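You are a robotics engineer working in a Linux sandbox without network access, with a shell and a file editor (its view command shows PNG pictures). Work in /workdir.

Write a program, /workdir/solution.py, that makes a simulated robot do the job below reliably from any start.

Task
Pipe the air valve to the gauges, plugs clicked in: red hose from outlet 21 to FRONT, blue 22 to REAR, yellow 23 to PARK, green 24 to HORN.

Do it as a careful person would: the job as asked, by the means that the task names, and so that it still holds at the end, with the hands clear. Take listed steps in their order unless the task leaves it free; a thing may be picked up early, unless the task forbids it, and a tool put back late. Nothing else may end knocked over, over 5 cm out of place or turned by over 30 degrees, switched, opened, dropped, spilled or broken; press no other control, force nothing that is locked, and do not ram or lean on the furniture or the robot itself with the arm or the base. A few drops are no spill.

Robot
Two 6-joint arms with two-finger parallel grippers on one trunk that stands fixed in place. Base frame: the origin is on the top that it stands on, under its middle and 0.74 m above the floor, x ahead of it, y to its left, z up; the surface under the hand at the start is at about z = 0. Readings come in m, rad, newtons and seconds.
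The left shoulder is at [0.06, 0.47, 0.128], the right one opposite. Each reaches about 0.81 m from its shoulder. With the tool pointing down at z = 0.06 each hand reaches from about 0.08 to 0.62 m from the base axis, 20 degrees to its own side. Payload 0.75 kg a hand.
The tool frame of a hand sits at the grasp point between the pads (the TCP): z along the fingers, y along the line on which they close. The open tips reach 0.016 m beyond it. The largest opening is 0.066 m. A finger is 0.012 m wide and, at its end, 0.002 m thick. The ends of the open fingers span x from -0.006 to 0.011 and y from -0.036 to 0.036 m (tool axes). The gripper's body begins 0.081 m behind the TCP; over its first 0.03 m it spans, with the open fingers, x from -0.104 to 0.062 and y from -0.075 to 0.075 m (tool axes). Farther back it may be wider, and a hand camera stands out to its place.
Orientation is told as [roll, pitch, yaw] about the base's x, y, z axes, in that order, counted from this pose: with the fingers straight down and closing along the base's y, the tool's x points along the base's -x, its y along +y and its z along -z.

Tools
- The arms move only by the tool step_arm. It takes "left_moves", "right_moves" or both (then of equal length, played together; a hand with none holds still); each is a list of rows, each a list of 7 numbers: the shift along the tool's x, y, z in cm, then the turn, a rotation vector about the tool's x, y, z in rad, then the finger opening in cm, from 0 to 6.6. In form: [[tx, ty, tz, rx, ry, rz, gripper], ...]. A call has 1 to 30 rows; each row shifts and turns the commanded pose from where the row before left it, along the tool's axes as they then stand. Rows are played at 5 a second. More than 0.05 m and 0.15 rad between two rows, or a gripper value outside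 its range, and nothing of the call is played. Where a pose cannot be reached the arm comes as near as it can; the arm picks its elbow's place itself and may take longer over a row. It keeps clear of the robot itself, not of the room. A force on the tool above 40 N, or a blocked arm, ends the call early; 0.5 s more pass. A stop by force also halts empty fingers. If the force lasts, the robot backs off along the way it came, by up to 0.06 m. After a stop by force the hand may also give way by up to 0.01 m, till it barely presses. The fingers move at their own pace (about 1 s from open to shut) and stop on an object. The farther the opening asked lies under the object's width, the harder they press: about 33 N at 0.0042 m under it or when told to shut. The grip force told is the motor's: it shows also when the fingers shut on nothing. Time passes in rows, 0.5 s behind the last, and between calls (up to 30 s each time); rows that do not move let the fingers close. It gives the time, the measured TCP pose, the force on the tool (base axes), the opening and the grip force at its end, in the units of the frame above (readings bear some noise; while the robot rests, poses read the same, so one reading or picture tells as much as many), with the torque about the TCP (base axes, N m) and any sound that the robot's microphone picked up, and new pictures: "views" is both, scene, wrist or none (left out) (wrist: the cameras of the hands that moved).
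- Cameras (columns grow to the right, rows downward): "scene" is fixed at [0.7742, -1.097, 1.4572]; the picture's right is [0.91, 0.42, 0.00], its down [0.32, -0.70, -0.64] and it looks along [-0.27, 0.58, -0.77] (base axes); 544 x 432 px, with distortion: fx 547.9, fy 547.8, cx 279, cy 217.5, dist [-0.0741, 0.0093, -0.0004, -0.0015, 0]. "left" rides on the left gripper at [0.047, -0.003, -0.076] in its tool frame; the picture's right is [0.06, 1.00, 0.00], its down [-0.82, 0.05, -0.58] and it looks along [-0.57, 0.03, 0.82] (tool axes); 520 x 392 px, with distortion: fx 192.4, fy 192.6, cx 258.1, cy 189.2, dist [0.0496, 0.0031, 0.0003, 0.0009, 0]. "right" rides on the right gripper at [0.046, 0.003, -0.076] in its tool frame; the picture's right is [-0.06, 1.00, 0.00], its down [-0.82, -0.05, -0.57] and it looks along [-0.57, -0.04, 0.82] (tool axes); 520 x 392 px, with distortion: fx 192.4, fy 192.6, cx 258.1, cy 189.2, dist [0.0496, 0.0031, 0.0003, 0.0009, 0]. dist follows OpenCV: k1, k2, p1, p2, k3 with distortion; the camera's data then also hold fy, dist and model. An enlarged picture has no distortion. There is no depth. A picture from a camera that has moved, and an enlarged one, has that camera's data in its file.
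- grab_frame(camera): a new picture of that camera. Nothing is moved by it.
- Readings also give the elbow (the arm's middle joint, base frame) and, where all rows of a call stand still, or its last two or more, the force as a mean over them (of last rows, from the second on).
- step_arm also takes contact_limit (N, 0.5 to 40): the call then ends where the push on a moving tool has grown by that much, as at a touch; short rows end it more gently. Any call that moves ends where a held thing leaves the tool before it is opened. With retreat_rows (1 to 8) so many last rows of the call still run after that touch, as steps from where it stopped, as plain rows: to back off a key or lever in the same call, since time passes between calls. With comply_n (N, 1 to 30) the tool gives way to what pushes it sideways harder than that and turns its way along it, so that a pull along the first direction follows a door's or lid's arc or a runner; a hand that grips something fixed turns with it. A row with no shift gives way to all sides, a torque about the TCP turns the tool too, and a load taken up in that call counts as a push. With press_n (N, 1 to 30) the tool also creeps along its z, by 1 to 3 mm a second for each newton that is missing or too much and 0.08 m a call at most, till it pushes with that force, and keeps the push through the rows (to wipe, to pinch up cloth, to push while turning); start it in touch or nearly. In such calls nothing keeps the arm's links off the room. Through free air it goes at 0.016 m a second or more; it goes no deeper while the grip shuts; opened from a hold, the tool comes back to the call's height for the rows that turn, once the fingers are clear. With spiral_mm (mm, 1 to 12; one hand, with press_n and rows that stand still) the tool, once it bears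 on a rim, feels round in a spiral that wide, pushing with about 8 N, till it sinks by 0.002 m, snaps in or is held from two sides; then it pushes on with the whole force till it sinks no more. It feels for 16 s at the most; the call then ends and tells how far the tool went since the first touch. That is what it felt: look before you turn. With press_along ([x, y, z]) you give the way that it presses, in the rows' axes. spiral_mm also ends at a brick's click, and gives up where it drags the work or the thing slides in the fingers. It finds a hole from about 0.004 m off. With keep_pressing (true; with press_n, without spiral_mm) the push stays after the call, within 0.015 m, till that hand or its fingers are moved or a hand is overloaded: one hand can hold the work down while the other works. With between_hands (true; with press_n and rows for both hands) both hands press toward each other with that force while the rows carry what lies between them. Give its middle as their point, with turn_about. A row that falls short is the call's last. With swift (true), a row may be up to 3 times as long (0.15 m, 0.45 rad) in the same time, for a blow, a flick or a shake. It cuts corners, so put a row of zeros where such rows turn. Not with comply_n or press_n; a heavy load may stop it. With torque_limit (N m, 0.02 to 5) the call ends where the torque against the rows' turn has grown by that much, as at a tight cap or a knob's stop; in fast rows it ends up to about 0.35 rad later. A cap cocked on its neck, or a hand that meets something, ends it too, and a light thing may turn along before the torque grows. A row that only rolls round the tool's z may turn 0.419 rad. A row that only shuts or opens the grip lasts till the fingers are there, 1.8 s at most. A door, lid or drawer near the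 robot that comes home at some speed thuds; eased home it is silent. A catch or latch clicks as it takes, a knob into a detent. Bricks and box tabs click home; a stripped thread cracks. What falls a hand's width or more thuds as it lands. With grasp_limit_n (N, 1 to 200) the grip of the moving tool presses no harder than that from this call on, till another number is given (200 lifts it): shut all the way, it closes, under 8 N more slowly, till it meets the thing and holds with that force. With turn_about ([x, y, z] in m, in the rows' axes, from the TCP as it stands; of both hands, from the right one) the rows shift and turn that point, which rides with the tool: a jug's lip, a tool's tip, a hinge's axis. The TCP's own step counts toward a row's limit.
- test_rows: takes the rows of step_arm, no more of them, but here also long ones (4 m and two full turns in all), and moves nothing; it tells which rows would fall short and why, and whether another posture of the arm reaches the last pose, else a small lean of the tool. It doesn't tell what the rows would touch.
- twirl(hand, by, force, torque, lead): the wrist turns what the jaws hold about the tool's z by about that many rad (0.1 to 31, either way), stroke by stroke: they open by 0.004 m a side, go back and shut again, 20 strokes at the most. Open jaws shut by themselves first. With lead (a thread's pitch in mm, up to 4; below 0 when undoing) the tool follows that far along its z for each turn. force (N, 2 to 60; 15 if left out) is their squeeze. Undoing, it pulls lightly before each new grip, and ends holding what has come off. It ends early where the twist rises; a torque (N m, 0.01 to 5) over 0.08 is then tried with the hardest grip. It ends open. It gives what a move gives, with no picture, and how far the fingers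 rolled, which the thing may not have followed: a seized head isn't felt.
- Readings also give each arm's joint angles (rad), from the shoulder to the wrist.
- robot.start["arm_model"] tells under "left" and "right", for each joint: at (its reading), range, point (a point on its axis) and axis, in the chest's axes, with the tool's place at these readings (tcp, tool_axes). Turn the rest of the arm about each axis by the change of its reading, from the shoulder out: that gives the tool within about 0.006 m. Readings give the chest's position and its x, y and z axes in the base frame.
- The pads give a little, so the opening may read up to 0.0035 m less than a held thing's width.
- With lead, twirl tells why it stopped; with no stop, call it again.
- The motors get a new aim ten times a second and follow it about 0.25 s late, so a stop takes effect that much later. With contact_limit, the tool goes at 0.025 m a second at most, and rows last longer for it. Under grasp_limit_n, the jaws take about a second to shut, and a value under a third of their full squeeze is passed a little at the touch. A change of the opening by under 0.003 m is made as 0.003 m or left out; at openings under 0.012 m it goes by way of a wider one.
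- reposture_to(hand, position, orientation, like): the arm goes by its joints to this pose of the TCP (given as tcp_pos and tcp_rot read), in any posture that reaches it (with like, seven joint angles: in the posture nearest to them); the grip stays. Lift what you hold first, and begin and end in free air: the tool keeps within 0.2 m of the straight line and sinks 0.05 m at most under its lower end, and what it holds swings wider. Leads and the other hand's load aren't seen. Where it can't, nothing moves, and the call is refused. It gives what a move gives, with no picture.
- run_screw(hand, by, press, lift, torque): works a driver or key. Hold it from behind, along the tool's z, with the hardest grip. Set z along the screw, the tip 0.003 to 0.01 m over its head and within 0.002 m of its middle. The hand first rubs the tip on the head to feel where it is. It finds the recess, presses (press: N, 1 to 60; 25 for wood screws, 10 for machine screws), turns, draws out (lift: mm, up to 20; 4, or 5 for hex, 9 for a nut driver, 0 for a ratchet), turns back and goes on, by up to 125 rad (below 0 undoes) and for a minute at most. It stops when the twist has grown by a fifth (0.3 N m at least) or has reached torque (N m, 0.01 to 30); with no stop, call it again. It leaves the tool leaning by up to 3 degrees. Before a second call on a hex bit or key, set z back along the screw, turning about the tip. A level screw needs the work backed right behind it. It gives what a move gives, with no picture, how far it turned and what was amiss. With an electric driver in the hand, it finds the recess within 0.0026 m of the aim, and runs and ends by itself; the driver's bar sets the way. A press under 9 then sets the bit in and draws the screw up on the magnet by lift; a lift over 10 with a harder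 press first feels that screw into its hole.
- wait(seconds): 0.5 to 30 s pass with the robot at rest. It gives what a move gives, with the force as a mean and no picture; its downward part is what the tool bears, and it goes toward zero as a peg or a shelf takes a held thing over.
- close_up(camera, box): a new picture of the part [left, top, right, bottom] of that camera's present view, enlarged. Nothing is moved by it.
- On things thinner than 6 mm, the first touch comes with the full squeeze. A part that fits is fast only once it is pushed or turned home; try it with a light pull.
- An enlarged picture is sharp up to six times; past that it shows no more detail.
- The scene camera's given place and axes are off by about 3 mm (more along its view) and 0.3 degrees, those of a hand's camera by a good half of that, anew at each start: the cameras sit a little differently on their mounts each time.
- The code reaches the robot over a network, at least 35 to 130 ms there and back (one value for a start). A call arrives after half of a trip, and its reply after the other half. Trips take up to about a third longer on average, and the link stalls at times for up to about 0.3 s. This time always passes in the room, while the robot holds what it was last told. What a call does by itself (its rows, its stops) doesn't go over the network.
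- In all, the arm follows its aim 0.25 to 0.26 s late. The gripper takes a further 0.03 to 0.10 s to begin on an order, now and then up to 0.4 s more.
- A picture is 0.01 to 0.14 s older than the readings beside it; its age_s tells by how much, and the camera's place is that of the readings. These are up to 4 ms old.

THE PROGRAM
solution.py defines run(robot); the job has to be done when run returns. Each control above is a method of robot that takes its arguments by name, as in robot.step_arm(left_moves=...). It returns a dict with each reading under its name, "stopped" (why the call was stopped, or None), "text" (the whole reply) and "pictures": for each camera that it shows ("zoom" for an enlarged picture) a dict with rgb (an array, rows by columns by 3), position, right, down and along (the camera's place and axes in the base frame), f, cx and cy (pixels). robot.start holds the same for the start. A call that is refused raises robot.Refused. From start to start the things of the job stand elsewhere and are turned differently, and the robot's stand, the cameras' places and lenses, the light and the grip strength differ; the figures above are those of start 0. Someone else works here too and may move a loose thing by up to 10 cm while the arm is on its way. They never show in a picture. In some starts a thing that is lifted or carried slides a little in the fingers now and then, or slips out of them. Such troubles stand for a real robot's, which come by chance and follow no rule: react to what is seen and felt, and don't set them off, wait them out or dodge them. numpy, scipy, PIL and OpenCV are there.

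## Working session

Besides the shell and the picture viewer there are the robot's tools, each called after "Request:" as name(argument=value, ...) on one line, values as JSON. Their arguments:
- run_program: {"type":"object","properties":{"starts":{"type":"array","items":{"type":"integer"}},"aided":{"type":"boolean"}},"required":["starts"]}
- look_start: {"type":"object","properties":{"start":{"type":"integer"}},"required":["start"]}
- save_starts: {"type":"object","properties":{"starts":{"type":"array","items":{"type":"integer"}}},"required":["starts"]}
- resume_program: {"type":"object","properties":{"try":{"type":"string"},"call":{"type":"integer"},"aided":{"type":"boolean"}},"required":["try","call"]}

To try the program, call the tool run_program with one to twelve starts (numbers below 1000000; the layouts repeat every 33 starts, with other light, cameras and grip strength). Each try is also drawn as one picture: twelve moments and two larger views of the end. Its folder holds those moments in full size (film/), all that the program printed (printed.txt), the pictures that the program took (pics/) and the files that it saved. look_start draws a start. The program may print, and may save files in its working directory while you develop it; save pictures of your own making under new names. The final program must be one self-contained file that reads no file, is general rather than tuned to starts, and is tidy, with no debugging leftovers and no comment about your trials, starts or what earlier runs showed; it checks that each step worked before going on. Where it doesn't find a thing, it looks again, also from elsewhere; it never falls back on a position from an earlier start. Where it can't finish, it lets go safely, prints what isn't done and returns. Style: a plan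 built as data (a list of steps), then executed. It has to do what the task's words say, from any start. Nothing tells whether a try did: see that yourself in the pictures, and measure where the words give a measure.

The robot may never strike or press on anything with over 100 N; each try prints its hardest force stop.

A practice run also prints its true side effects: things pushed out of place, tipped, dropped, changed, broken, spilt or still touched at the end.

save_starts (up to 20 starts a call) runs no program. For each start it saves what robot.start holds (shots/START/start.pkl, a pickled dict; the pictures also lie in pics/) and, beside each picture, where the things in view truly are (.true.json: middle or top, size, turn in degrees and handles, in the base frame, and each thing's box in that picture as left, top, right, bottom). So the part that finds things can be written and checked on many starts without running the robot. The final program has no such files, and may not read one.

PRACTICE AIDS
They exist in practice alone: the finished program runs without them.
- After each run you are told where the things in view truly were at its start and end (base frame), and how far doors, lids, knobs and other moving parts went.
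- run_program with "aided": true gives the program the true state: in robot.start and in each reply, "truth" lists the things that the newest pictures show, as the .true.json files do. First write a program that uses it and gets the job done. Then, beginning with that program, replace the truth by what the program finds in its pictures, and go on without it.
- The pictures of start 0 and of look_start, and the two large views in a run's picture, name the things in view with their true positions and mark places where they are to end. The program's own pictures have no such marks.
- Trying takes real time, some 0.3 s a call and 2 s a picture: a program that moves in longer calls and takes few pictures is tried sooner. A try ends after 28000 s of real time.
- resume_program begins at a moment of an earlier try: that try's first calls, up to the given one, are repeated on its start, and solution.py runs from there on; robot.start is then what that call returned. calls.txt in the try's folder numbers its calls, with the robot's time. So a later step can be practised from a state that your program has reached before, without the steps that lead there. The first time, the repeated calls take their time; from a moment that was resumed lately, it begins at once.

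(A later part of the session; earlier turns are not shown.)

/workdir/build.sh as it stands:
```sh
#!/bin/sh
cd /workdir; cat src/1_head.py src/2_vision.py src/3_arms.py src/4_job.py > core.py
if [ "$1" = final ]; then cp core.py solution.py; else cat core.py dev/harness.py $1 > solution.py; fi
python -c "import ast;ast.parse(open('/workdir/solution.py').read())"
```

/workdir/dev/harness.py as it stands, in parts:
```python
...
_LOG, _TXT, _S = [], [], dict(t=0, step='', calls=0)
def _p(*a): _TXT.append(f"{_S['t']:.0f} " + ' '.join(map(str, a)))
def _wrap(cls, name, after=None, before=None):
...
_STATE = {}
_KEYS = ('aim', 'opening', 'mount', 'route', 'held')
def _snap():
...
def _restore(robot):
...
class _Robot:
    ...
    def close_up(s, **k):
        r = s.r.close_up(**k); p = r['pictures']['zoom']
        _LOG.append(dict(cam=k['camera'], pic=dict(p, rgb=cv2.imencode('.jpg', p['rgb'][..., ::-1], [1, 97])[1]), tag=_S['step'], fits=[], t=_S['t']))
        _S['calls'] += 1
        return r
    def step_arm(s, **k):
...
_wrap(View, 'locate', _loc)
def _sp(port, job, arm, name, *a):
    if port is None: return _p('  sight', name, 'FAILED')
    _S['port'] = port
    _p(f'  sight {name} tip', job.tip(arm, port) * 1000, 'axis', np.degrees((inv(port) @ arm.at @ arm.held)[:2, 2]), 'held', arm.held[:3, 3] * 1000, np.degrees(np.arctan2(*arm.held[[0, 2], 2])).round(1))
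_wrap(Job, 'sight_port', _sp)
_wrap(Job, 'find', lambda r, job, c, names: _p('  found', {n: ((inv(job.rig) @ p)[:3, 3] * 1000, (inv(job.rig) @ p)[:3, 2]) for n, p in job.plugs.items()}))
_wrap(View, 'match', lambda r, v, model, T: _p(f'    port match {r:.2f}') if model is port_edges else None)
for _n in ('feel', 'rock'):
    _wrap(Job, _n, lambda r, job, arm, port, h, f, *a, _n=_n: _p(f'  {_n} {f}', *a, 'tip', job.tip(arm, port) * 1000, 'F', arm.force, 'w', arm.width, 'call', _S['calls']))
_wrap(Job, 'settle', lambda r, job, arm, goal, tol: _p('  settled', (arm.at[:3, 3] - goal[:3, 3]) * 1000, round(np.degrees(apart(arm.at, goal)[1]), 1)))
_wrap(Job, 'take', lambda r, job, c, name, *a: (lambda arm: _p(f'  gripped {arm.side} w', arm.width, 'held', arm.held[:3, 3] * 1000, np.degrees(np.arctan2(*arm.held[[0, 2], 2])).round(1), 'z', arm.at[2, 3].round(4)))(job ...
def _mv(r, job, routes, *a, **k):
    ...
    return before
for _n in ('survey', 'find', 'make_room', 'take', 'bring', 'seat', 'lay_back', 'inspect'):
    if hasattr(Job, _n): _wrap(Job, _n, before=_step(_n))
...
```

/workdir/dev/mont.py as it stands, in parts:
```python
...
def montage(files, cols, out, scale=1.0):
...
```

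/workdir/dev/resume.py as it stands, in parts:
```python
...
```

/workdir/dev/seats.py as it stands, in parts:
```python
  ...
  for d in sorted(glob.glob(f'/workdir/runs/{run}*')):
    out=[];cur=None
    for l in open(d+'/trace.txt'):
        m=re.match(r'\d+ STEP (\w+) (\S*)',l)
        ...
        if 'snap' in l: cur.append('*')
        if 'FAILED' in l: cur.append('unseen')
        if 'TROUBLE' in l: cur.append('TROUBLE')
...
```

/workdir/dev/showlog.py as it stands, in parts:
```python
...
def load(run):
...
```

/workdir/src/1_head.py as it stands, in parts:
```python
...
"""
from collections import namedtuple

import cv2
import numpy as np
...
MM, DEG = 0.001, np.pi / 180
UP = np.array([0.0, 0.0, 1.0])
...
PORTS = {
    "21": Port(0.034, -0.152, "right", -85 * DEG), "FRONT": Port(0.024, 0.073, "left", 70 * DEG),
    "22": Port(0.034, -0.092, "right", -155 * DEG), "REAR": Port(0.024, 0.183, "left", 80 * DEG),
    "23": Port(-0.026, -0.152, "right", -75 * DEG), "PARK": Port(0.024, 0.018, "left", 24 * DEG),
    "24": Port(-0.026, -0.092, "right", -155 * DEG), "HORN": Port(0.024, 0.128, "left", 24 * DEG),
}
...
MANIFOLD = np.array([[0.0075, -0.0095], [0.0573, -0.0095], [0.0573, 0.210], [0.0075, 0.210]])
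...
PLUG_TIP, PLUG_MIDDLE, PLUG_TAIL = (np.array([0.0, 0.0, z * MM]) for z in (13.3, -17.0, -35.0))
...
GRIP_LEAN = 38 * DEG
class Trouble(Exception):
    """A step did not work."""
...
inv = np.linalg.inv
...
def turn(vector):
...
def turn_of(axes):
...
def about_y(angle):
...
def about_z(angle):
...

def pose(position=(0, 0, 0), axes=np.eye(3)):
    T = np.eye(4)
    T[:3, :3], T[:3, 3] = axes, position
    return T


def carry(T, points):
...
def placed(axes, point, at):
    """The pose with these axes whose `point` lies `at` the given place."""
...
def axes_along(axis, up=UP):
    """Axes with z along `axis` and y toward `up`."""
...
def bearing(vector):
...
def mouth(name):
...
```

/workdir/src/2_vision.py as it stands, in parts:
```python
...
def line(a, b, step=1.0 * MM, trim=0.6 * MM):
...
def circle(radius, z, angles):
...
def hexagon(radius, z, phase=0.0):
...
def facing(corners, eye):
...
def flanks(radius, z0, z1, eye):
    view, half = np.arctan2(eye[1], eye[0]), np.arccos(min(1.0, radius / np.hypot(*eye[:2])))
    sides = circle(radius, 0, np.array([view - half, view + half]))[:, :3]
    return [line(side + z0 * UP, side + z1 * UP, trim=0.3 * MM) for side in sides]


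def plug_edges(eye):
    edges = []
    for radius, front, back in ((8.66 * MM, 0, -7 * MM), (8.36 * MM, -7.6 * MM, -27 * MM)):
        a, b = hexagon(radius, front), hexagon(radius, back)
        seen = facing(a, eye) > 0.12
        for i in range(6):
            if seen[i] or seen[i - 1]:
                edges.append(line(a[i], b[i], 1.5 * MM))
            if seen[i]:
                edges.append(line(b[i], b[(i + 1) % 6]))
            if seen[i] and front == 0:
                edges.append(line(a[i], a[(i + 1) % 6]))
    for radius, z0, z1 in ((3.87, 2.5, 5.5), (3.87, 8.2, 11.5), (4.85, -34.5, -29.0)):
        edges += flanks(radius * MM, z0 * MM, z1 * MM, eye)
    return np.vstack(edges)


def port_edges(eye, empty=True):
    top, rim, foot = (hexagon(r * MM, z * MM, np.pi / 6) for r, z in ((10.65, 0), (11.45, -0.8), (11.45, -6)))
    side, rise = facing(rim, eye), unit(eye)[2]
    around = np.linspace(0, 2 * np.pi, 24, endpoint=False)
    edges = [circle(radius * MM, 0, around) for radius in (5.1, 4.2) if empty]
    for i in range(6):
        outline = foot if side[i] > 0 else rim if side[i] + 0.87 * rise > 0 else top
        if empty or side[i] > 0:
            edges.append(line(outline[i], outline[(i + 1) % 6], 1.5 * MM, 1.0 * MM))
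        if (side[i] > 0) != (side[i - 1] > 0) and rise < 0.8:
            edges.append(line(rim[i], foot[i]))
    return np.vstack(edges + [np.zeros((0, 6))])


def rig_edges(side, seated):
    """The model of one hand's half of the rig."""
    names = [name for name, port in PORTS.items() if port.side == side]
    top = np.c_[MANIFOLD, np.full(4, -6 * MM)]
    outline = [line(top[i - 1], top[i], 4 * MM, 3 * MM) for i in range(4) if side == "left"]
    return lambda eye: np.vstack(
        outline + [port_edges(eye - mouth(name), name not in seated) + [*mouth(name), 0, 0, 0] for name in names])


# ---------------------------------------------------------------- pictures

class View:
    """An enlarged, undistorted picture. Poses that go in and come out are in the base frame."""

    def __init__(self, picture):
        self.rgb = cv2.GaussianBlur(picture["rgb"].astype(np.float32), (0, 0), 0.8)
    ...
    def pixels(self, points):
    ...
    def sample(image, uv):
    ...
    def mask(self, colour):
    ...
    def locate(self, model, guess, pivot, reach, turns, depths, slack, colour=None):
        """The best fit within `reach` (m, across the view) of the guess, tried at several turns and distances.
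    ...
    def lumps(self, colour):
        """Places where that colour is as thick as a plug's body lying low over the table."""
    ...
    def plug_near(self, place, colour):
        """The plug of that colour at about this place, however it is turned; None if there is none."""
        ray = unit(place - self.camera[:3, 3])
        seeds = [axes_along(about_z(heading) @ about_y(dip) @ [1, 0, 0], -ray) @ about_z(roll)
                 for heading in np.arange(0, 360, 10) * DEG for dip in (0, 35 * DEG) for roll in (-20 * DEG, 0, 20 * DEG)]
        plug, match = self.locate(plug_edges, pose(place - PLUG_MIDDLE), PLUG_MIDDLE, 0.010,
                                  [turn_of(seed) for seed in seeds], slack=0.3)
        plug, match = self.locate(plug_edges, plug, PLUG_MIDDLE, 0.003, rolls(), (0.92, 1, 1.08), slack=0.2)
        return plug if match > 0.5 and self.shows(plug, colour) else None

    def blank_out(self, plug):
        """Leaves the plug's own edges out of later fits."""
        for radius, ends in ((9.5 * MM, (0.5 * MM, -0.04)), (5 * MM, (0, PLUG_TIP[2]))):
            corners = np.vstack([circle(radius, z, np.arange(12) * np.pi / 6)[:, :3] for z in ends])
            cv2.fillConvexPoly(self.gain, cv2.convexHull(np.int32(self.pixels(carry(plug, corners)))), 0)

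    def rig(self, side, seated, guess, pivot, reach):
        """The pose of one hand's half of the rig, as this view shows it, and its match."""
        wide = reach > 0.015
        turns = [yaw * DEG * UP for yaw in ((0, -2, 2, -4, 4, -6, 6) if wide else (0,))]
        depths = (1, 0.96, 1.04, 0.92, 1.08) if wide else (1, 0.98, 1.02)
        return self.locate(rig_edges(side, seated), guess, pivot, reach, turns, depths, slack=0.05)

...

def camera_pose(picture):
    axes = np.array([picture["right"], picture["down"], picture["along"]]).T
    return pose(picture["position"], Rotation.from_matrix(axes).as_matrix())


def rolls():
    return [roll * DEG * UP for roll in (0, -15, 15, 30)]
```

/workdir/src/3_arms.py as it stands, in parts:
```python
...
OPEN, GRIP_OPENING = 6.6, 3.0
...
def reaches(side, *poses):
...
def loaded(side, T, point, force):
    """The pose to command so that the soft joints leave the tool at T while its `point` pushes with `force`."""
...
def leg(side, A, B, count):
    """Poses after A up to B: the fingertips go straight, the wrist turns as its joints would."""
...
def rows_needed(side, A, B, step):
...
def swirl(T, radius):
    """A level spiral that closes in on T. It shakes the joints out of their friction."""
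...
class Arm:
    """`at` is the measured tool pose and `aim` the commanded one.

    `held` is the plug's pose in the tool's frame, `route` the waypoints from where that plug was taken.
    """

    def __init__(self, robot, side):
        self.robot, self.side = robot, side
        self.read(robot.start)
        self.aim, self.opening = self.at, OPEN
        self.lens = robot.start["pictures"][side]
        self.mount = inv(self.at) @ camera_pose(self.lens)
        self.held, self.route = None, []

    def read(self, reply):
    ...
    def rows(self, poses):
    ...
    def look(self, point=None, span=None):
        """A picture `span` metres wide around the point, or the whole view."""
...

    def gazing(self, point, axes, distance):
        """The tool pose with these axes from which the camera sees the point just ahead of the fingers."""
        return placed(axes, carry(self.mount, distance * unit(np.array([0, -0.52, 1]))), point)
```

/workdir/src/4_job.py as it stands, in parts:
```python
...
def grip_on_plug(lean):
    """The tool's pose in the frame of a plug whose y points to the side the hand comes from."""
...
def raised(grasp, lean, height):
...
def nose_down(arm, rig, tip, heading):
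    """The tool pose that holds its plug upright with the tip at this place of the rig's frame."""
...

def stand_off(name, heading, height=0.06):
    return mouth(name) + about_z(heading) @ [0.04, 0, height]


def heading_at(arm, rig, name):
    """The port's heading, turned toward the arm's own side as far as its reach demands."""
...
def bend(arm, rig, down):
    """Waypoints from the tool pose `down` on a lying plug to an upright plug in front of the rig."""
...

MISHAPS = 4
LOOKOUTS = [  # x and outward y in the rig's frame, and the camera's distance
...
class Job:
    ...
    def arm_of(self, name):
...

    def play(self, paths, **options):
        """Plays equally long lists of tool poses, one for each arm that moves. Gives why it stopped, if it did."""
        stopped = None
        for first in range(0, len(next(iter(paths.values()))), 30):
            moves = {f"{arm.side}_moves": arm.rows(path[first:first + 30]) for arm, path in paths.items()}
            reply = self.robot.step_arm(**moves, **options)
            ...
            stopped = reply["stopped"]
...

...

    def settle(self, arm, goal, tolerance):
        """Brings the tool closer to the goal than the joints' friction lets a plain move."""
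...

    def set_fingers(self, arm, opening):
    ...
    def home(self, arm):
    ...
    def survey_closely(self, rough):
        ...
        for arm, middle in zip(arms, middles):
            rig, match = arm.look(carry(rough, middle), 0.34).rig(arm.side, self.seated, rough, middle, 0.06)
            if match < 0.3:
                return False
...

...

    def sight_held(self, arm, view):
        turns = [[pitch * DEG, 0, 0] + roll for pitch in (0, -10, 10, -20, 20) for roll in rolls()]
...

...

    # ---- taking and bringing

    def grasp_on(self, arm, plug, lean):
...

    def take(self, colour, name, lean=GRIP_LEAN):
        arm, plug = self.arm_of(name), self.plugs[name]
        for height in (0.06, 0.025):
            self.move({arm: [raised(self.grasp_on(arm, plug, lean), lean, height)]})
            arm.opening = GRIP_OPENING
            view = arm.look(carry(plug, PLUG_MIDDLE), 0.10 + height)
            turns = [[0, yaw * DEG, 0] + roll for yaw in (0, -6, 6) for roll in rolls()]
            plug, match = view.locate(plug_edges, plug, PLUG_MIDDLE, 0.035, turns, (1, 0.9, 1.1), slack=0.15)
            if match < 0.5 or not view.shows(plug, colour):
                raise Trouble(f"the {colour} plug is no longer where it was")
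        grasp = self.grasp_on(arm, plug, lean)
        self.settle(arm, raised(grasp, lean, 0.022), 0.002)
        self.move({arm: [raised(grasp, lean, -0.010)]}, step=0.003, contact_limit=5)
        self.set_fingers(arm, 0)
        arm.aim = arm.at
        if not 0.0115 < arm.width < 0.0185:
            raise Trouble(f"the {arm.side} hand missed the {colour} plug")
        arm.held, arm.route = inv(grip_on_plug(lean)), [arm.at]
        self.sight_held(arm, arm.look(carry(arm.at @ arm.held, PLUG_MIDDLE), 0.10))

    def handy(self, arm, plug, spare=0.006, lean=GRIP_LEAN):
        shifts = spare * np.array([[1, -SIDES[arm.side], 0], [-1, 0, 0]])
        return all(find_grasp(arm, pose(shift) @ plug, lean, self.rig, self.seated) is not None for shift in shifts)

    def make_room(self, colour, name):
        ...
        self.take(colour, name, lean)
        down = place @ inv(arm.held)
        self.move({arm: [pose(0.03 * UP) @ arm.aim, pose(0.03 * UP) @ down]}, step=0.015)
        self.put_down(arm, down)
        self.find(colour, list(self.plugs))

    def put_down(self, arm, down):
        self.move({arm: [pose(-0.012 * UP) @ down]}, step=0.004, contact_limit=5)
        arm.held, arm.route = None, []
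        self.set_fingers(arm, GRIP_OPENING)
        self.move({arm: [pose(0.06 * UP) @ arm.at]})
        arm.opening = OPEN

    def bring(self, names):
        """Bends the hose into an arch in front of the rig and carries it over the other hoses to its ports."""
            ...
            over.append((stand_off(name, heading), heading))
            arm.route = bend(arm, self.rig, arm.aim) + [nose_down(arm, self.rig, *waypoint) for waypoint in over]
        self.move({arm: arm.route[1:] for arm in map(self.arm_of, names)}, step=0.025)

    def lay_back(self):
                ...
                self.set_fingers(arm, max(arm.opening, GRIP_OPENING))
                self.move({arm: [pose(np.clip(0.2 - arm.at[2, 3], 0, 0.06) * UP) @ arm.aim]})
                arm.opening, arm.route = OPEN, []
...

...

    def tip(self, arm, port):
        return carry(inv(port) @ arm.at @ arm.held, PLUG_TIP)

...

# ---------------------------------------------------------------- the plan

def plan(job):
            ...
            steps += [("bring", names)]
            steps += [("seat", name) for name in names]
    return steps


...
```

```bash
cd /workdir
python - <<'E'
s=open('src/1_head.py').read()
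s=s.replace('from collections import namedtuple\n','from collections import namedtuple\nfrom itertools import product\n')
s=s.replace('''def pose(position''','''def spins(x=(0,), y=(0,), z=(0,)):
    """All rotation vectors made of these angles, given in degrees."""
    return np.array(list(product(x, y, z))) * DEG


def pose(position''')
open('src/1_head.py','w').write(s)

s=open('src/2_vision.py').read()
a=s.index('def plug_edges');b=s.index('def port_edges')
s=s[:a]+'''def plug_edges(eye):
    rims = [hexagon(r * MM, z * MM) for r, z in ((8.66, 0), (8.66, -6.3), (8.3, -7.1), (8.3, -26.3), (7.5, -27))]
    seen = facing(rims[0], eye) > 0.12
    edges = [circle(2.9 * MM, PLUG_TIP[2], bearing(eye) + np.linspace(-0.9, 0.9, 8))]
    for i in range(6):
        if seen[i] or seen[i - 1]:
            edges += [line(rims[k][i], rims[k + 1][i], 1.5 * MM) for k in (0, 2)]
        if seen[i]:
            edges += [line(rim[i], rim[(i + 1) % 6], 1.3 * MM) for rim in rims]
    for radius, z0, z1 in ((3.82, 2.5, 5.5), (3.82, 8.2, 11.5), (4.8, -34.0, -29.0)):
        edges += flanks(radius * MM, z0 * MM, z1 * MM, eye)
    return np.vstack(edges)


'''+s[b:]
s=s.replace("view, half = np.arctan2(eye[1], eye[0]), np","view, half = bearing(eye), np")
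a=s.index('        plug, match = self.locate(plug_edges, pose(place');b=s.index('    def blank_out')
s=s[:a]+'''        rough, _ = self.locate(plug_edges, pose(place - PLUG_MIDDLE), PLUG_MIDDLE, 0.010,
                               [turn_of(seed) for seed in seeds], (1,), 0.3, colour)
        fits = [self.locate(plug_edges, rough @ placed(about_y(flip), PLUG_MIDDLE, PLUG_MIDDLE), PLUG_MIDDLE, 0.008,
                            spins((0, -12, 12), z=ROLLS), (0.92, 1, 1.08), 0.2, colour) for flip in (0, np.pi)]
        # The hose leaves the plug at its tail, never at its nose.
        fits = [(plug, match) for plug, match in fits if match > PLUG_MATCH and self.shows(plug, colour, -23, -11) > 0.5
                and self.shows(plug, colour, -44, -37) >= self.shows(plug, colour, 10, 17)]
        return max(fits, key=lambda fit: fit[1])[0] if fits else None

'''+s[b:]
a=s.index('        wide = reach > 0.015');b=s.index('def camera_pose')
s=s[:a]+'''        model, errors = rig_edges(side, seated), (0, -3, 3, -6, 6)
        if reach > 0.015:
            guess, _ = self.locate(model, guess, pivot, reach, spins(z=errors), np.linspace(0.84, 1.16, 9), 0.1)
            guess, _ = self.locate(model, guess, pivot, 0.008, spins(errors, errors, errors[:3]), (1,), 0.1)
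        return self.locate(model, guess, pivot, min(reach, 0.012), spins(), np.linspace(0.94, 1.06, 7), 0.05)

    def shows(self, plug, colour, start, end):
        """The share of a stretch of the plug's axis, given in mm, that has this colour."""
        stretch = np.outer(np.linspace(start, end, 9) * MM, UP)
        return self.sample(self.mask(colour), self.pixels(carry(plug, stretch))[None]).mean()


'''+s[b:]
s=s[:s.index('\n\ndef rolls')]
s=s.replace('''# ---------------------------------------------------------------- pictures

''','''# ---------------------------------------------------------------- pictures

ROLLS, PLUG_MATCH = (0, -15, 15, 30), 0.45


''')
open('src/2_vision.py','w').write(s)

s=open('src/3_arms.py').read()
s=s.replace('''    def gazing(''','''    def lifted(self, height):
        """The tool's pose raised by this much, or as far as the arm reaches."""
        poses = (pose(share * height * UP) @ self.at for share in np.linspace(1, 0, 7))
        return next((T for T in poses if reaches(self.side, T)), self.at)

    def gazing(''')
s=s.replace('''    `held` is the plug's pose in the tool's frame, `route` the waypoints from where that plug was taken.
''','''    `held` is the plug's pose in the tool's frame, `route` the waypoints from where that plug was taken,
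    `port` the pose of the port that it is going into and `heading` the side that the hand comes from.
''')
s=s.replace("self.held, self.route = None, []","self.held, self.route, self.port, self.heading = None, [], None, None")
s=s.replace('''    def lifted(''','''    def tip(self):
        """Where the plug's tip is in the port's frame."""
        return carry(inv(self.port) @ self.at @ self.held, PLUG_TIP)

    def lifted(''')
open('src/3_arms.py','w').write(s)

s=open('src/4_job.py').read()
def sub(a,b,new):
    global s
    i=s.index(a);j=s.index(b,i) if b else len(s);s=s[:i]+new+s[j:]
sub('    def play(','    def settle','''    def play(self, paths):
        """Plays equally long lists of tool poses, one for each arm that moves."""
        for first in range(0, len(next(iter(paths.values()))), 30):
            reply = self.robot.step_arm(**{f"{arm.side}_moves": arm.rows(path[first:first + 30])
                                           for arm, path in paths.items()})
            self.snapped |= "snap" in reply["text"]
            for arm in self.arms.values():
                arm.read(reply)
                if arm in paths and (reply["stopped"] or f"{arm.side} hand out of reach" in reply["text"]):
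                    arm.aim = arm.at
            for arm in self.arms.values():
                if arm.held is not None and arm.width < 0.007:
                    arm.held = None
                    raise Trouble(f"the plug slipped out of the {arm.side} hand")
            if reply["stopped"]:
                raise Trouble(f"a move was stopped: {reply['stopped']}")

    def move(self, routes, step=0.03):
        """Takes each arm through its waypoints, in step with the other."""
        paths = {arm: [arm.aim] for arm in routes}
        for goals in zip(*routes.values()):
            count = max(rows_needed(arm.side, paths[arm][-1], goal, step) for arm, goal in zip(routes, goals))
            for arm, goal in zip(routes, goals):
                paths[arm] += leg(arm.side, paths[arm][-1], goal, count)
        self.play({arm: path[1:] for arm, path in paths.items()})

''')
sub('    def sight_held','    # ---- taking','''    def sight_held(self, arm):
        """Measures how the plug sits between the fingers."""
        plug = arm.at @ arm.held
        for span, reach, turns, depths in ((0.12, 0.015, spins((0, -10, 10, -20, 20), z=ROLLS), (1, 0.95, 1.05)),
                                           (0.075, 0.002, spins((0, -4, 4), z=(0, -5, 5)), (1, 0.98, 1.02))):
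            view = arm.look(carry(plug, PLUG_MIDDLE + 0.005 * UP), span)
            plug, match = view.locate(plug_edges, plug, PLUG_MIDDLE, reach, turns, depths, 0.2)
        if match < 0.35:
            raise Trouble(f"the plug is not seen in the {arm.side} hand")
        arm.held = inv(arm.at) @ pose(plug[:3, 3], axes_along(plug[:3, 2], -arm.at[:3, 2]))

    def sight_port(self, arm, name, reach):
        """Measures the port from where the hand is. Tells whether it was seen."""
        view = arm.look(arm.port[:3, 3], 0.13 + 2 * reach)
        view.blank_out(arm.at @ arm.held)
        rig, _ = view.rig(arm.side, self.seated, arm.port @ pose(-mouth(name)), mouth(name), reach)
        arm.port = rig @ pose(mouth(name))
        return view.match(port_edges, arm.port) > 0.4

''')
sub('    def take(','    def handy','''    def take(self, colour, name, lean=GRIP_LEAN):
        """Grips the plug with the fingertips down on the board, so that it sits deep between them."""
        arm, plug = self.arm_of(name), self.plugs[name]
        for height, reach in ((0.06, 0.035), (0.025, 0.015)):
            self.move({arm: [raised(self.grasp_on(arm, plug, lean), lean, height)]})
            arm.opening = GRIP_OPENING
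            view = arm.look(carry(plug, PLUG_MIDDLE), 0.10 + height)
            plug, match = view.locate(plug_edges, plug, PLUG_MIDDLE, reach, spins(y=(0, -6, 6), z=ROLLS),
                                      (1, 0.9, 1.1), 0.15, colour)
            if match < PLUG_MATCH or view.shows(plug, colour, -23, -11) < 0.5:
                raise Trouble(f"the {colour} plug is no longer where it was")
        grasp = self.grasp_on(arm, plug, lean)
        self.settle(arm, raised(grasp, lean, 0.022), 0.002)
        self.move({arm: [raised(grasp, lean, -0.011)]}, step=0.003)
        self.set_fingers(arm, 0)
        if not 0.0115 < arm.width < 0.0185:
            raise Trouble(f"the {arm.side} hand missed the {colour} plug")
        arm.held, arm.route = inv(grip_on_plug(lean)), [arm.at]
        self.sight_held(arm)
        error = inv(arm.held)[:3, 3] - grip_on_plug(lean)[:3, 3]
        if error[1] > 0.0035 or abs(error[2]) > 0.008:
            raise Trouble(f"the {arm.side} hand has a poor grip on the {colour} plug")

''')
s=s.replace('''        down = place @ inv(arm.held)
        self.move({arm: [pose(0.03 * UP) @ arm.aim, pose(0.03 * UP) @ down]}, step=0.015)
''','''        down = place @ inv(arm.held)
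        down[2, 3] = arm.at[2, 3]
        self.move({arm: [arm.lifted(0.03), pose(0.03 * UP) @ down]}, step=0.015)
''')
sub('    def put_down','    def bring','''    def put_down(self, arm, down):
        self.move({arm: [pose(-0.006 * UP) @ down]}, step=0.004)
        arm.held, arm.route = None, []
        self.set_fingers(arm, GRIP_OPENING)
        self.move({arm: [arm.lifted(0.06)]})
        arm.opening = OPEN

''')
s=s.replace('bend(arm, self.rig, arm.aim) +','bend(arm, self.rig, arm.at) +')
s=s.replace("self.move({arm: [pose(np.clip(0.2 - arm.at[2, 3], 0, 0.06) * UP) @ arm.aim]})","self.move({arm: [arm.lifted(np.clip(0.2 - arm.at[2, 3], 0, 0.06))]})")
s=s.replace("def stand_off(name, heading, height=0.06):\n    return mouth(name) + about_z(heading) @ [0.04, 0, height]","def stand_off(name, heading, height=0.06, back=0.04):\n    return mouth(name) + about_z(heading) @ [back, 0, height]")
sub('    def tip(','# ---------------------------------------------------------------- the plan','''    def over_port(self, arm, height, back=0.0):
        return nose_down(arm, arm.port, about_z(arm.heading) @ [back, 0, height], arm.heading)

    def bearing_on(self, arm, force, tilt=(0, 0, 0)):
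        """The pose to command for the plug to push on the port with this force, tilted about its tip."""
        goal = nose_down(arm, arm.port @ pose(min(arm.tip()[2], 0) * UP, turn(tilt)), (0, 0, 0), arm.heading)
        return loaded(arm.side, goal, carry(arm.held, PLUG_TIP), -force * arm.port[:3, 2])

    def feel(self, arm, force, radius):
        """Slides the nose round on the port in a spiral."""
        aim = self.bearing_on(arm, force)
        self.play({arm: leg(arm.side, arm.aim, aim, max(3, rows_needed(arm.side, arm.aim, aim, 0.01))) + swirl(aim, radius)})

    def rock(self, arm, force, angle):
        """Rocks the plug a little about its tip while pushing, which walks it in without jamming."""
        path = []
        for row in range(19):
            fade = min(1, (18 - row) / 5)
            tilt = about_z(row * np.pi / 6) @ [angle * DEG * min(fade, (row + 1) / 2), 0, 0]
            shake = about_z(-row * np.pi / 3.5) @ [0.003 * fade, 0, 0]
            path.append(pose(shake) @ self.bearing_on(arm, force, tilt))
        self.play({arm: leg(arm.side, arm.aim, path[0], rows_needed(arm.side, arm.aim, path[0], 0.01)) + path[1:]})

    def approach(self, arm, name):
        """Finds the port, from another place if need be, and brings the nose just above it."""
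        self.sight_held(arm)
        arm.heading = heading_at(arm, self.rig, name)
        for height, back in ((0.06, 0.04), (0.055, 0.06), (0.08, 0.06), (0.04, 0.05)):
            arm.port = self.rig @ pose(mouth(name))
            self.move({arm: [self.over_port(arm, height, back)]}, step=0.015)
            if self.sight_port(arm, name, 0.035):
                self.move({arm: [self.over_port(arm, 0.018)]}, step=0.015)
                if self.sight_port(arm, name, 0.012):
                    self.settle(arm, self.over_port(arm, 0.007), 0.002)
                    self.sight_held(arm)
                    if self.sight_port(arm, name, 0.004):
                        return
        self.surveyed = False
        raise Trouble(f"port {name} is not seen")

    def enter(self, name):
        """Feels the plug's nose into the port's mouth."""
        arm = self.arm_of(name)
        for _ in range(4):
            self.approach(arm, name)
            seen = arm.port
            for radius, force in ((0.008, 8), (0.010, 11), (0.012, 14)):
                arm.port = seen
                self.feel(arm, 5, radius)
                if np.linalg.norm(arm.tip()[:2]) > 0.007:
                    break
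                arm.port = seen @ pose([*arm.tip()[:2], 0])
                self.rock(arm, force, 4)
                if arm.tip()[2] < -0.0055:
                    self.sight_held(arm)
                    arm.port = seen @ pose([*carry(inv(seen) @ arm.at @ arm.held, PLUG_TIP)[:2], 0])
                    return
            self.feel(arm, -4, 0.004)
            self.move({arm: [self.over_port(arm, 0.025)]}, step=0.004)
        raise Trouble(f"the plug does not go into port {name}")

    def push(self, arm, pushes):
        """Pushes harder and harder till the plug clicks or slides in the fingers, then tries it with a light pull."""
        for force, angle in pushes:
            self.rock(arm, force, angle)
            if self.snapped or arm.tip()[2] < -0.018:
                break
        depth = arm.tip()[2]
        self.feel(arm, -4 if self.snapped else 0, 0.003)
        return self.snapped and arm.tip()[2] < depth + 0.003

    def grip_ferrule(self, arm):
        """Shifts the grip up to the ferrule, where the fingers bear on the plug's shoulder and cannot slide."""
        self.set_fingers(arm, 2.6)
        self.sight_held(arm)
        plug = arm.at @ arm.held
        self.settle(arm, plug @ pose(-0.024 * UP) @ grip_on_plug(GRIP_LEAN), 0.0015)
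        arm.held = inv(arm.at) @ plug
        self.set_fingers(arm, 0)

    def click(self, name):
        arm, self.snapped = self.arm_of(name), False
        if not self.push(arm, ((14, 4), (17, 3), (20, 2.5), (23, 2), (26, 1.5))):
            self.grip_ferrule(arm)
            if not self.push(arm, ((18, 3), (22, 3), (26, 3), (30, 2), (34, 2))):
                print("not clicked", name)
        self.seated.add(name)

    def let_go(self, name):
        arm = self.arm_of(name)
        self.move({arm: [arm.at]}, step=0.008)
        back = [pose(arm.port[:3, :3] @ about_z(arm.heading) @ [0.04, 0, height]) @ arm.at for height in (0.012, 0.072)]
        if arm.side == "right":
            back.append(nose_down(arm, self.rig, stand_off(name, arm.heading, 0.22), arm.heading))
        arm.held, arm.route = None, []
        self.set_fingers(arm, 2.6)
        self.move({arm: back + [self.home(arm)]})
        arm.opening = OPEN


''')
s=s.replace('''steps += [("seat", name) for name in names]''','''steps += [(action, name) for name in names for action in ("enter", "click", "let_go")]''')
s=s.replace('MISHAPS = 4','MISHAPS = 6')
open('src/4_job.py','w').write(s)

h=open('dev/harness.py').read()
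a=h.index('def _sp(');b=h.index("_wrap(Job, 'find'")
h=h[:a]+'''def _sp(ok, job, arm, name, *a):
    if not ok: return _p('  sight', name, 'FAILED')
    _p(f'  sight {name} tip', arm.tip() * 1000, 'axis', np.degrees((inv(arm.port) @ arm.at @ arm.held)[:2, 2]))
_wrap(Job, 'sight_port', _sp)
_wrap(Job, 'sight_held', lambda r, job, arm: _p('  held', arm.held[:3, 3] * 1000, np.degrees(np.arctan2(*arm.held[[0, 2], 2])).round(1), 'off', (inv(arm.held)[:3, 3] - grip_on_plug(GRIP_LEAN)[:3, 3]) * 1000, 'w', arm.width))
'''+h[b:]
h=h.replace("lambda r, job, arm, port, h, f, *a, _n=_n: _p(f'  {_n} {f}', *a, 'tip', job.tip(arm, port) * 1000","lambda r, job, arm, f, *a, _n=_n: _p(f'  {_n} {f}', *a, 'tip', arm.tip() * 1000")
h=h.replace("_KEYS = ('aim', 'opening', 'mount', 'route', 'held')","_KEYS = ('aim', 'opening', 'mount', 'route', 'held', 'port', 'heading')")
h=h.replace("'bring', 'seat', 'lay_back'","'bring', 'enter', 'click', 'let_go', 'lay_back'")
h=h.replace("""_wrap(Job, 'take', lambda r, job, c, name, *a: (lambda arm: _p(f'  gripped {arm.side} w', arm.width, 'held', arm.held[:3, 3] * 1000, np.degrees(np.arctan2(*arm.held[[0, 2], 2])).round(1), 'z', arm.at[2, 3].round(4)))(job.arm_of(name)))""","""_wrap(Job, 'take', lambda r, job, c, name, *a: (lambda arm: _p(f'  gripped {arm.side} z', arm.at[2, 3].round(4), 'F', arm.force))(job.arm_of(name)))
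_wrap(Job, 'grip_ferrule', lambda r, job, arm: _p('  FERRULE w', arm.width))""")
open('dev/harness.py','w').write(h)
t=open('dev/seats.py').read()
t=t.replace("""            cur=None
            if m[1]=='seat': cur=[m[2]]; out.append(cur)""","""            if m[1]=='enter': cur=[m[2]]; out.append(cur)
            elif m[1]=='click': cur.append('|')
            else: cur=None""").replace("        if 'FAILED'","        if 'FERRULE' in l: cur.append('FERRULE')\n        if 'FAILED'")
open('dev/seats.py','w').write(t)
E
cat > dev/x6.py <<'E'
def _tr(R,tag,word='blue hose plug'):
    r=R.r.wait(seconds=0.5); _S['calls']+=1
    r=R.r.grab_frame(camera='scene'); _S['calls']+=1
    _p('TRUTH',tag,[(t['centre'],t.get('tilt')) for t in r.get('truth',[]) if t['name']==word])
def _run(R):
    job=_restore(R);arm=job.arms['right'];arm.port=_S['resume']['port'];arm.heading=heading_at(arm,job.rig,'22')
    job.sight_held(arm);arm.port=arm.port@pose([*arm.tip()[:2],0]);_tr(R,'start')
    for f,a in ((8,4),(11,4),(14,4),(17,3),(20,2.5),(23,2),(26,1.5)):
        job.rock(arm,f,a);_tr(R,f)
        if job.snapped or arm.tip()[2]<-.018 or f==17: break
    job.feel(arm,0,.003);_tr(R,'unloaded')
    job.grip_ferrule(arm);_tr(R,'regripped');arm.look(carry(arm.at@arm.held,PLUG_MIDDLE),.12)
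    for f,a in ((18, 3), (22, 3), (26, 3), (30, 2), (34, 2)):
        job.rock(arm,f,a);_tr(R,f);arm.look(carry(arm.at@arm.held,PLUG_MIDDLE),.12)
        if job.snapped: break
    job.feel(arm,-4,.003);_tr(R,'pulled');job.seated.add('22');job.let_go('22')
E
python dev/resume.py 028_start13 158 dev/x6.py; python - <<'E'
import sys;sys.path.insert(0,'/workdir/dev')
from c3 import *
for run,idx,c in (('028_start5',(41,43,47,49,53,55),'yellow'),('028_start10',(36,38,49),'blue')):
    L=load(run)
    for i in idx:
        l=L[i];v=View(l['pic']);t=time.time();p=v.plug_near(carry(l['fits'][0][4],PLUG_MIDDLE),c);print(run,i,p[:3,2],round(v.match(plug_edges,p),2),round(time.time()-t,1),len(View(L[i-1]['pic']).lumps(c)))
l=load('028_start10')[52];v=View(l['pic']);p,q=v.locate(plug_edges,l['fits'][0][4],PLUG_MIDDLE,.035,spins(y=(0,-6,6),z=ROLLS),(1,.9,1.1),.15,'blue');print(q,v.shows(p,'blue',-23,-11),(p-l['fits'][0][4])[:3,3]*1000)
E
```

```text
seat 22 {'21', 'FRONT'}
028_start5 41 [-0.06 -1.    0.02] 0.64 2.6 1
028_start5 43 [-0.    1.    0.02] 0.75 2.0 1
028_start5 47 [-0.06 -1.    0.01] 0.57 2.5 1
028_start5 49 [-0.    1.    0.02] 0.74 2.1 1
028_start5 53 [-0.06 -1.    0.02] 0.63 2.7 2
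028_start5 55 [-0.    1.    0.02] 0.73 2.0 1
028_start10 36 [-0.01 -1.   -0.03] 0.73 2.0 3
028_start10 38 [0.   1.   0.06] 0.67 2.5 5
028_start10 49 [-0.04 -1.   -0.02] 0.64 2.5 2
0.5783264133319627 1.0 [ 2.67 -2.42 -4.76]
```

Request:
resume_program(try="028_start13", call=158, aided=true)

```text
start 13: the program ran to its end; ended at 368 s after 25 calls; force stops 0; side effects: air blue hose b is still touched; air blue hose is still touched; picture: runs/029_start13/film.png
truly, at the start (base frame, m): red air hose middle [0.398, 0.172, 0.016]; red hose plug middle [0.368, -0.08, 0.019], turned -96.0 degrees; red hose plug middle [0.429, 0.424, 0.019], turned -95.0 degrees; blue air hose middle [0.477, 0.163, 0.016]; blue hose plug middle [0.448, -0.089, 0.019], turned -96.0 degrees; blue hose plug middle [0.508, 0.414, 0.019], turned -95.0 degrees; yellow air hose middle [0.351, 0.113, 0.016]; yellow hose plug middle [0.321, -0.138, 0.019], turned -96.0 degrees; yellow hose plug middle [0.381, 0.365, 0.019], turned -95.0 degrees; green air hose middle [0.43, 0.104, 0.016]; green hose plug middle [0.4, -0.148, 0.019], turned -96.0 degrees; green hose plug middle [0.461, 0.355, 0.019], turned -95.0 degrees; air valve test rig middle [0.25, 0.158, 0.058], turned 83.0 degrees; air valve job board middle [0.337, 0.147, 0.006], turned 83.0 degrees
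truly, at the end (base frame, m): red air hose middle [0.273, 0.116, 0.195]; red hose plug middle [0.263, 0.004, 0.07], turned 117.0 degrees; red hose plug middle [0.28, 0.229, 0.071], turned 60.0 degrees; blue air hose middle [0.279, 0.211, 0.212]; blue hose plug middle [0.27, 0.063, 0.074], turned 46.0 degrees; blue hose plug middle [0.303, 0.378, 0.139], turned 74.0 degrees; yellow air hose middle [0.351, 0.113, 0.016]; yellow hose plug middle [0.321, -0.138, 0.019], turned -95.0 degrees; yellow hose plug middle [0.382, 0.365, 0.019], turned -97.0 degrees; green air hose middle [0.43, 0.104, 0.016]; green hose plug middle [0.4, -0.148, 0.019], turned -95.0 degrees; green hose plug middle [0.461, 0.355, 0.019], turned -95.0 degrees; air valve test rig middle [0.249, 0.157, 0.058], turned 83.0 degrees; air valve job board middle [0.337, 0.147, 0.006], turned 83.0 degrees
367s [] the plug slipped out of the right hand
EXC Trouble('the plug slipped out of the right hand')
seated 2 real 83
```

```bash
cd /workdir && grep -v "^[0-9]*   *File\|^ " runs/029_start13/trace.txt | cut -c1-170; python dev/showlog.py 4 0.7 "029_start13:all"
```

```text
0     pic 0 plug q 0.68 d [-0.4  0.2  2.7] rot [  0.2  -0.8 -30.5]
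0     pic 1 plug q 0.60 d [-0.3 -0.1  0.2] rot [ 0.1 -0.1  0.1]
0   held [13.6 -1.1 27.8] 48.1 off [-1.1  3.6 -2.4] w 0.0133
0 TRUTH start [([0.268, 0.064, 0.078], 6), ([0.303, 0.378, 0.139], 1)]
337   rock 8 4 tip [-0.8 -0.8 -3.9] F [3.  5.7 1.3] w 0.0133 call 163
337 TRUTH 8 [([0.269, 0.064, 0.076], 5), ([0.303, 0.378, 0.139], 1)]
342   rock 11 4 tip [-0.5 -0.8 -5.7] F [1.6 4.7 7.1] w 0.0131 call 166
342 TRUTH 11 [([0.269, 0.064, 0.075], 4), ([0.303, 0.378, 0.139], 1)]
348   rock 14 4 tip [-0.5 -0.7 -7.7] F [2.3 4.7 8.7] w 0.0131 call 169
348 TRUTH 14 [([0.269, 0.064, 0.075], 3), ([0.303, 0.378, 0.139], 1)]
354   rock 17 3 tip [-0.5 -0.9 -9.7] F [ 1.8  1.8 13.6] w 0.0131 call 172
354 TRUTH 17 [([0.269, 0.064, 0.074], 3), ([0.303, 0.378, 0.139], 1)]
358   feel 0 0.003 tip [-0.2 -1.1 -9.6] F [ 1.4  1.8 -3. ] w 0.0131 call 175
358 TRUTH unloaded [([0.269, 0.064, 0.074], 3), ([0.303, 0.378, 0.139], 1)]
361     pic 2 plug q 0.68 d [ 0.6 -0.5  2.8] rot [  1.2  -2.3 -32. ]
361     pic 3 plug q 0.69 d [-0.2  0.   0.1] rot [-0.   0.1  0.2]
361   held [10.3 -1.6 27.1] 44.0 off [-1.7  3.5 -0.4] w 0.0262
366   settled [-0.6 -0.2 -0.3] 0.3
367 TROUBLE the plug slipped out of the right hand
367 Traceback (most recent call last):
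<run_path>.Trouble: the plug slipped out of the right hand
```

View /workdir/view/a.png

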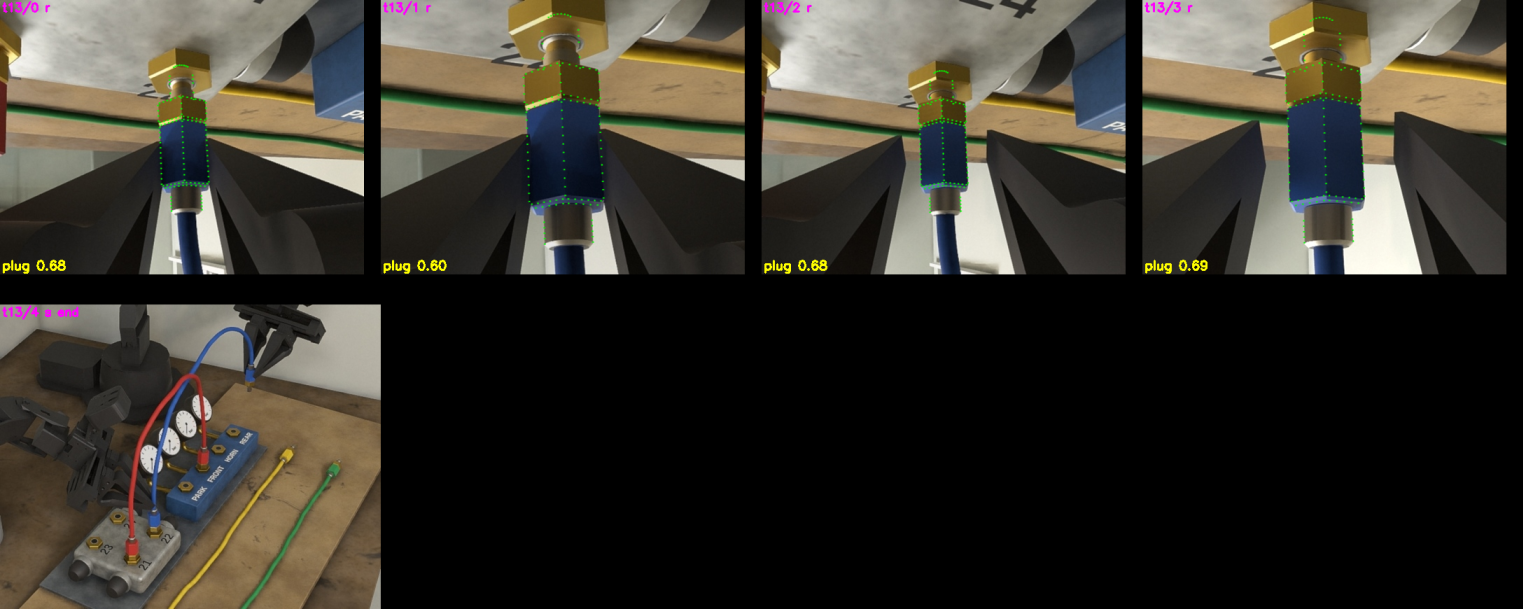

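```bash
cd /workdir && python - <<'E'
s=open('src/4_job.py').read()
s=s.replace('pose(-0.024 * UP) @ grip_on_plug','pose(-0.018 * UP) @ grip_on_plug')
s=s.replace('view = arm.look(arm.port[:3, 3], 0.13 + 2 * reach)','view = arm.look(arm.port[:3, 3], 0.12 + 4 * reach)')
s=s.replace('view.rig(arm.side, self.seated, arm.port @','view.rig(self.seated, arm.port @')
s=s.replace('''            rig, match = arm.look(carry(rough, middle), 0.34).rig(arm.side, self.seated, rough, middle, 0.06)
            if match < 0.3:''','''            rig, match = arm.look(carry(rough, middle), 0.34).rig(self.seated, rough, middle, 0.06)
            if match < 0.18:''')
open('src/4_job.py','w').write(s)
s=open('src/2_vision.py').read()
a=s.index('def rig_edges');b=s.index('# ---------------------------------------------------------------- pictures')
s=s[:a]+'''def rig_edges(seated):
    top = np.c_[MANIFOLD, np.full(4, -6 * MM)]
    outline = [line(top[i - 1], top[i], 4 * MM, 3 * MM) for i in range(4)]
    return lambda eye: np.vstack(
        outline + [port_edges(eye - mouth(name), name not in seated) + [*mouth(name), 0, 0, 0] for name in PORTS])


'''+s[b:]
s=s.replace('''    def rig(self, side, seated, guess, pivot, reach):
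        """The pose of one hand's half of the rig, as this view shows it, and its match."""
        model, errors = rig_edges(side, seated)''','''    def rig(self, seated, guess, pivot, reach):
        """The rig's pose as this view shows it, and its match. Only a wide search may turn it much."""
        model, errors = rig_edges(seated)''')
s=s.replace('np.linspace(0.94, 1.06, 7), 0.05)','np.linspace(0.94, 1.06, 7), 0.005)')
open('src/2_vision.py','w').write(s)
h=open('dev/harness.py').read()
h=h.replace("r = s.r.close_up(**k); p = r['pictures']['zoom']","r = s.r.close_up(**k); p = r['pictures']['zoom']; _S['truth'] = r.get('truth')")
h=h.replace("* 1000, 'w', arm.width))","* 1000, 'w', arm.width, *_true(arm)))")
h=h.replace("def _sp(","""def _true(arm):
    P = [t for t in _S.get('truth') or [] if t['name'].endswith('plug')]
    if not P: return []
    t = min(P, key=lambda t: np.linalg.norm(t['centre'] - carry(arm.at @ arm.held, [0, 0, -0.0107])))
    return ['TRUE z', t['centre'][2], 'tilt', t.get('tilt')]
def _sp(""")
open('dev/harness.py','w').write(h)
E
python dev/resume.py 028_start13 158 dev/x6.py
```

```text
seat 22 {'21', 'FRONT'}
```

Request:
resume_program(try="028_start13", call=158, aided=true)

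```text
start 13: the program ran to its end; ended at 400 s after 46 calls; force stops 0; side effects: air blue hose b is still touched; picture: runs/030_start13/film.png
truly, at the start (base frame, m): red air hose middle [0.398, 0.172, 0.016]; red hose plug middle [0.368, -0.08, 0.019], turned -96.0 degrees; red hose plug middle [0.429, 0.424, 0.019], turned -95.0 degrees; blue air hose middle [0.477, 0.163, 0.016]; blue hose plug middle [0.448, -0.089, 0.019], turned -96.0 degrees; blue hose plug middle [0.508, 0.414, 0.019], turned -95.0 degrees; yellow air hose middle [0.351, 0.113, 0.016]; yellow hose plug middle [0.321, -0.138, 0.019], turned -96.0 degrees; yellow hose plug middle [0.381, 0.365, 0.019], turned -95.0 degrees; green air hose middle [0.43, 0.104, 0.016]; green hose plug middle [0.4, -0.148, 0.019], turned -96.0 degrees; green hose plug middle [0.461, 0.355, 0.019], turned -95.0 degrees; air valve test rig middle [0.25, 0.158, 0.058], turned 83.0 degrees; air valve job board middle [0.337, 0.147, 0.006], turned 83.0 degrees
truly, at the end (base frame, m): red air hose middle [0.272, 0.117, 0.195]; red hose plug middle [0.263, 0.004, 0.07], turned 117.0 degrees; red hose plug middle [0.28, 0.229, 0.071], turned 60.0 degrees; blue air hose middle [0.278, 0.213, 0.211]; blue hose plug middle [0.303, 0.378, 0.139], turned 74.0 degrees; yellow air hose middle [0.344, 0.112, 0.016]; yellow hose plug middle [0.327, -0.141, 0.019], turned -94.0 degrees; yellow hose plug middle [0.354, 0.365, 0.019], turned -90.0 degrees; green air hose middle [0.427, 0.102, 0.016]; green hose plug middle [0.393, -0.149, 0.019], turned -99.0 degrees; green hose plug middle [0.44, 0.355, 0.019], turned -89.0 degrees; air valve test rig middle [0.249, 0.157, 0.058],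 turned 83.0 degrees; air valve job board middle [0.337, 0.147, 0.006], turned 83.0 degrees
seated 3 real 159
```

```bash
cd /workdir && grep -v "^[0-9]*   *File\|^ " runs/030_start13/trace.txt | tail -n +14| cut -c1-170; python dev/showlog.py 4 0.7 "030_start13:[4,5,6,-1]"
```

```text
358 TRUTH unloaded [([0.269, 0.064, 0.074], 3), ([0.303, 0.378, 0.139], 1)]
361     pic 2 plug q 0.67 d [1.2 0.6 3.4] rot [  1.   -2.2 -31.8]
361     pic 3 plug q 0.69 d [-0.4 -0.1  0.3] rot [ 0.2 -0.7  0.1]
361   held [ 9.2 -0.8 27.2] 43.3 off [-0.9  4.   0.1] w 0.0262 TRUE z 0.074 tilt 2
366   settled [-0.9 -0.1 -0.5] 0.3
367   FERRULE w 0.0083
367 TRUTH regripped [([0.27, 0.064, 0.074], 2), ([0.303, 0.378, 0.139], 1)]
374   rock 18 3 tip [-1.9 -0.3 -6.3] F [ 1.3  1.3 15.8] w 0.0083 call 186
374 TRUTH 18 [([0.27, 0.063, 0.074], 3), ([0.303, 0.378, 0.139], 1)]
380   rock 22 3 tip [-2.7 -0.5 -8.5] F [ 2.1  2.5 18.9] w 0.0083 call 190
380 TRUTH 22 [([0.269, 0.063, 0.073], 3), ([0.303, 0.378, 0.139], 1)]
386   !! call 194  ['heard: snap']
386   rock 26 3 tip [ -2.8  -0.5 -11. ] F [ 3.2  4.3 22. ] w 0.0083 call 194
386 TRUTH 26 [([0.27, 0.063, 0.07], 3), ([0.303, 0.378, 0.139], 1)]
390   feel -4 0.003 tip [ -2.   -1.  -10.8] F [-1.3  0.8 -5.9] w 0.0083 call 198
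390 TRUTH pulled [([0.27, 0.063, 0.07], 3), ([0.303, 0.378, 0.139], 1)]
390 STEP let_go 22 call 200
393     moved right [-0.1  0.5  0.1]
400     moved right [ 2.4 -0.3 -2.1]
```

View /workdir/view/a.png

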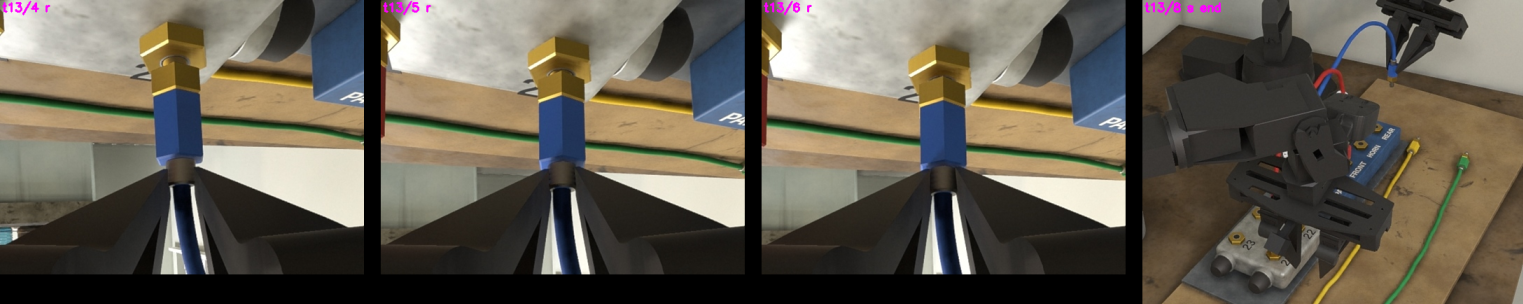

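```bash
cd /workdir && ls runs/030_start13/film runs/030_start13/pics | head -50; python - <<'E'
import cv2,glob,numpy as np,sys
sys.path.insert(0,'dev');from mont import montage
F=sorted(glob.glob('runs/030_start13/film/*.png'));ims=[]
for f in F[-8:]:
    im=cv2.imread(f);print(im.shape);h,w=im.shape[:2];c=im[int(h*.15):int(h*.75),int(w*.35):int(w*.85)].copy();cv2.putText(c,f[-11:],(3,15),0,.5,(0,0,255),1);ims.append(c)
montage(ims,4,'view/a.png',1.3)
E
```

```text
runs/030_start13/film:
00_324s.png
01_332s.png
02_338s.png
03_344s.png
04_349s.png
05_355s.png
06_368s.png
07_375s.png
08_381s.png
09_387s.png
10_392s.png
11_400s.png

runs/030_start13/pics:
194_zoom.json
194_zoom.png
195_zoom.json
195_zoom.png
197_scene.json
197_scene.png
200_scene.json
200_scene.png
203_scene.json
203_scene.png
206_scene.json
206_scene.png
209_scene.json
209_scene.png
212_scene.json
212_scene.png
214_zoom.json
214_zoom.png
215_zoom.json
215_zoom.png
219_scene.json
219_scene.png
220_zoom.json
220_zoom.png
223_scene.json
223_scene.png
224_zoom.json
224_zoom.png
227_scene.json
227_scene.png
228_zoom.json
228_zoom.png
231_scene.json
231_scene.png
232_zoom.json
(400, 640, 3)
(400, 640, 3)
(400, 640, 3)
(400, 640, 3)
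(400, 640, 3)
(400, 640, 3)
(400, 640, 3)
(400, 640, 3)
```

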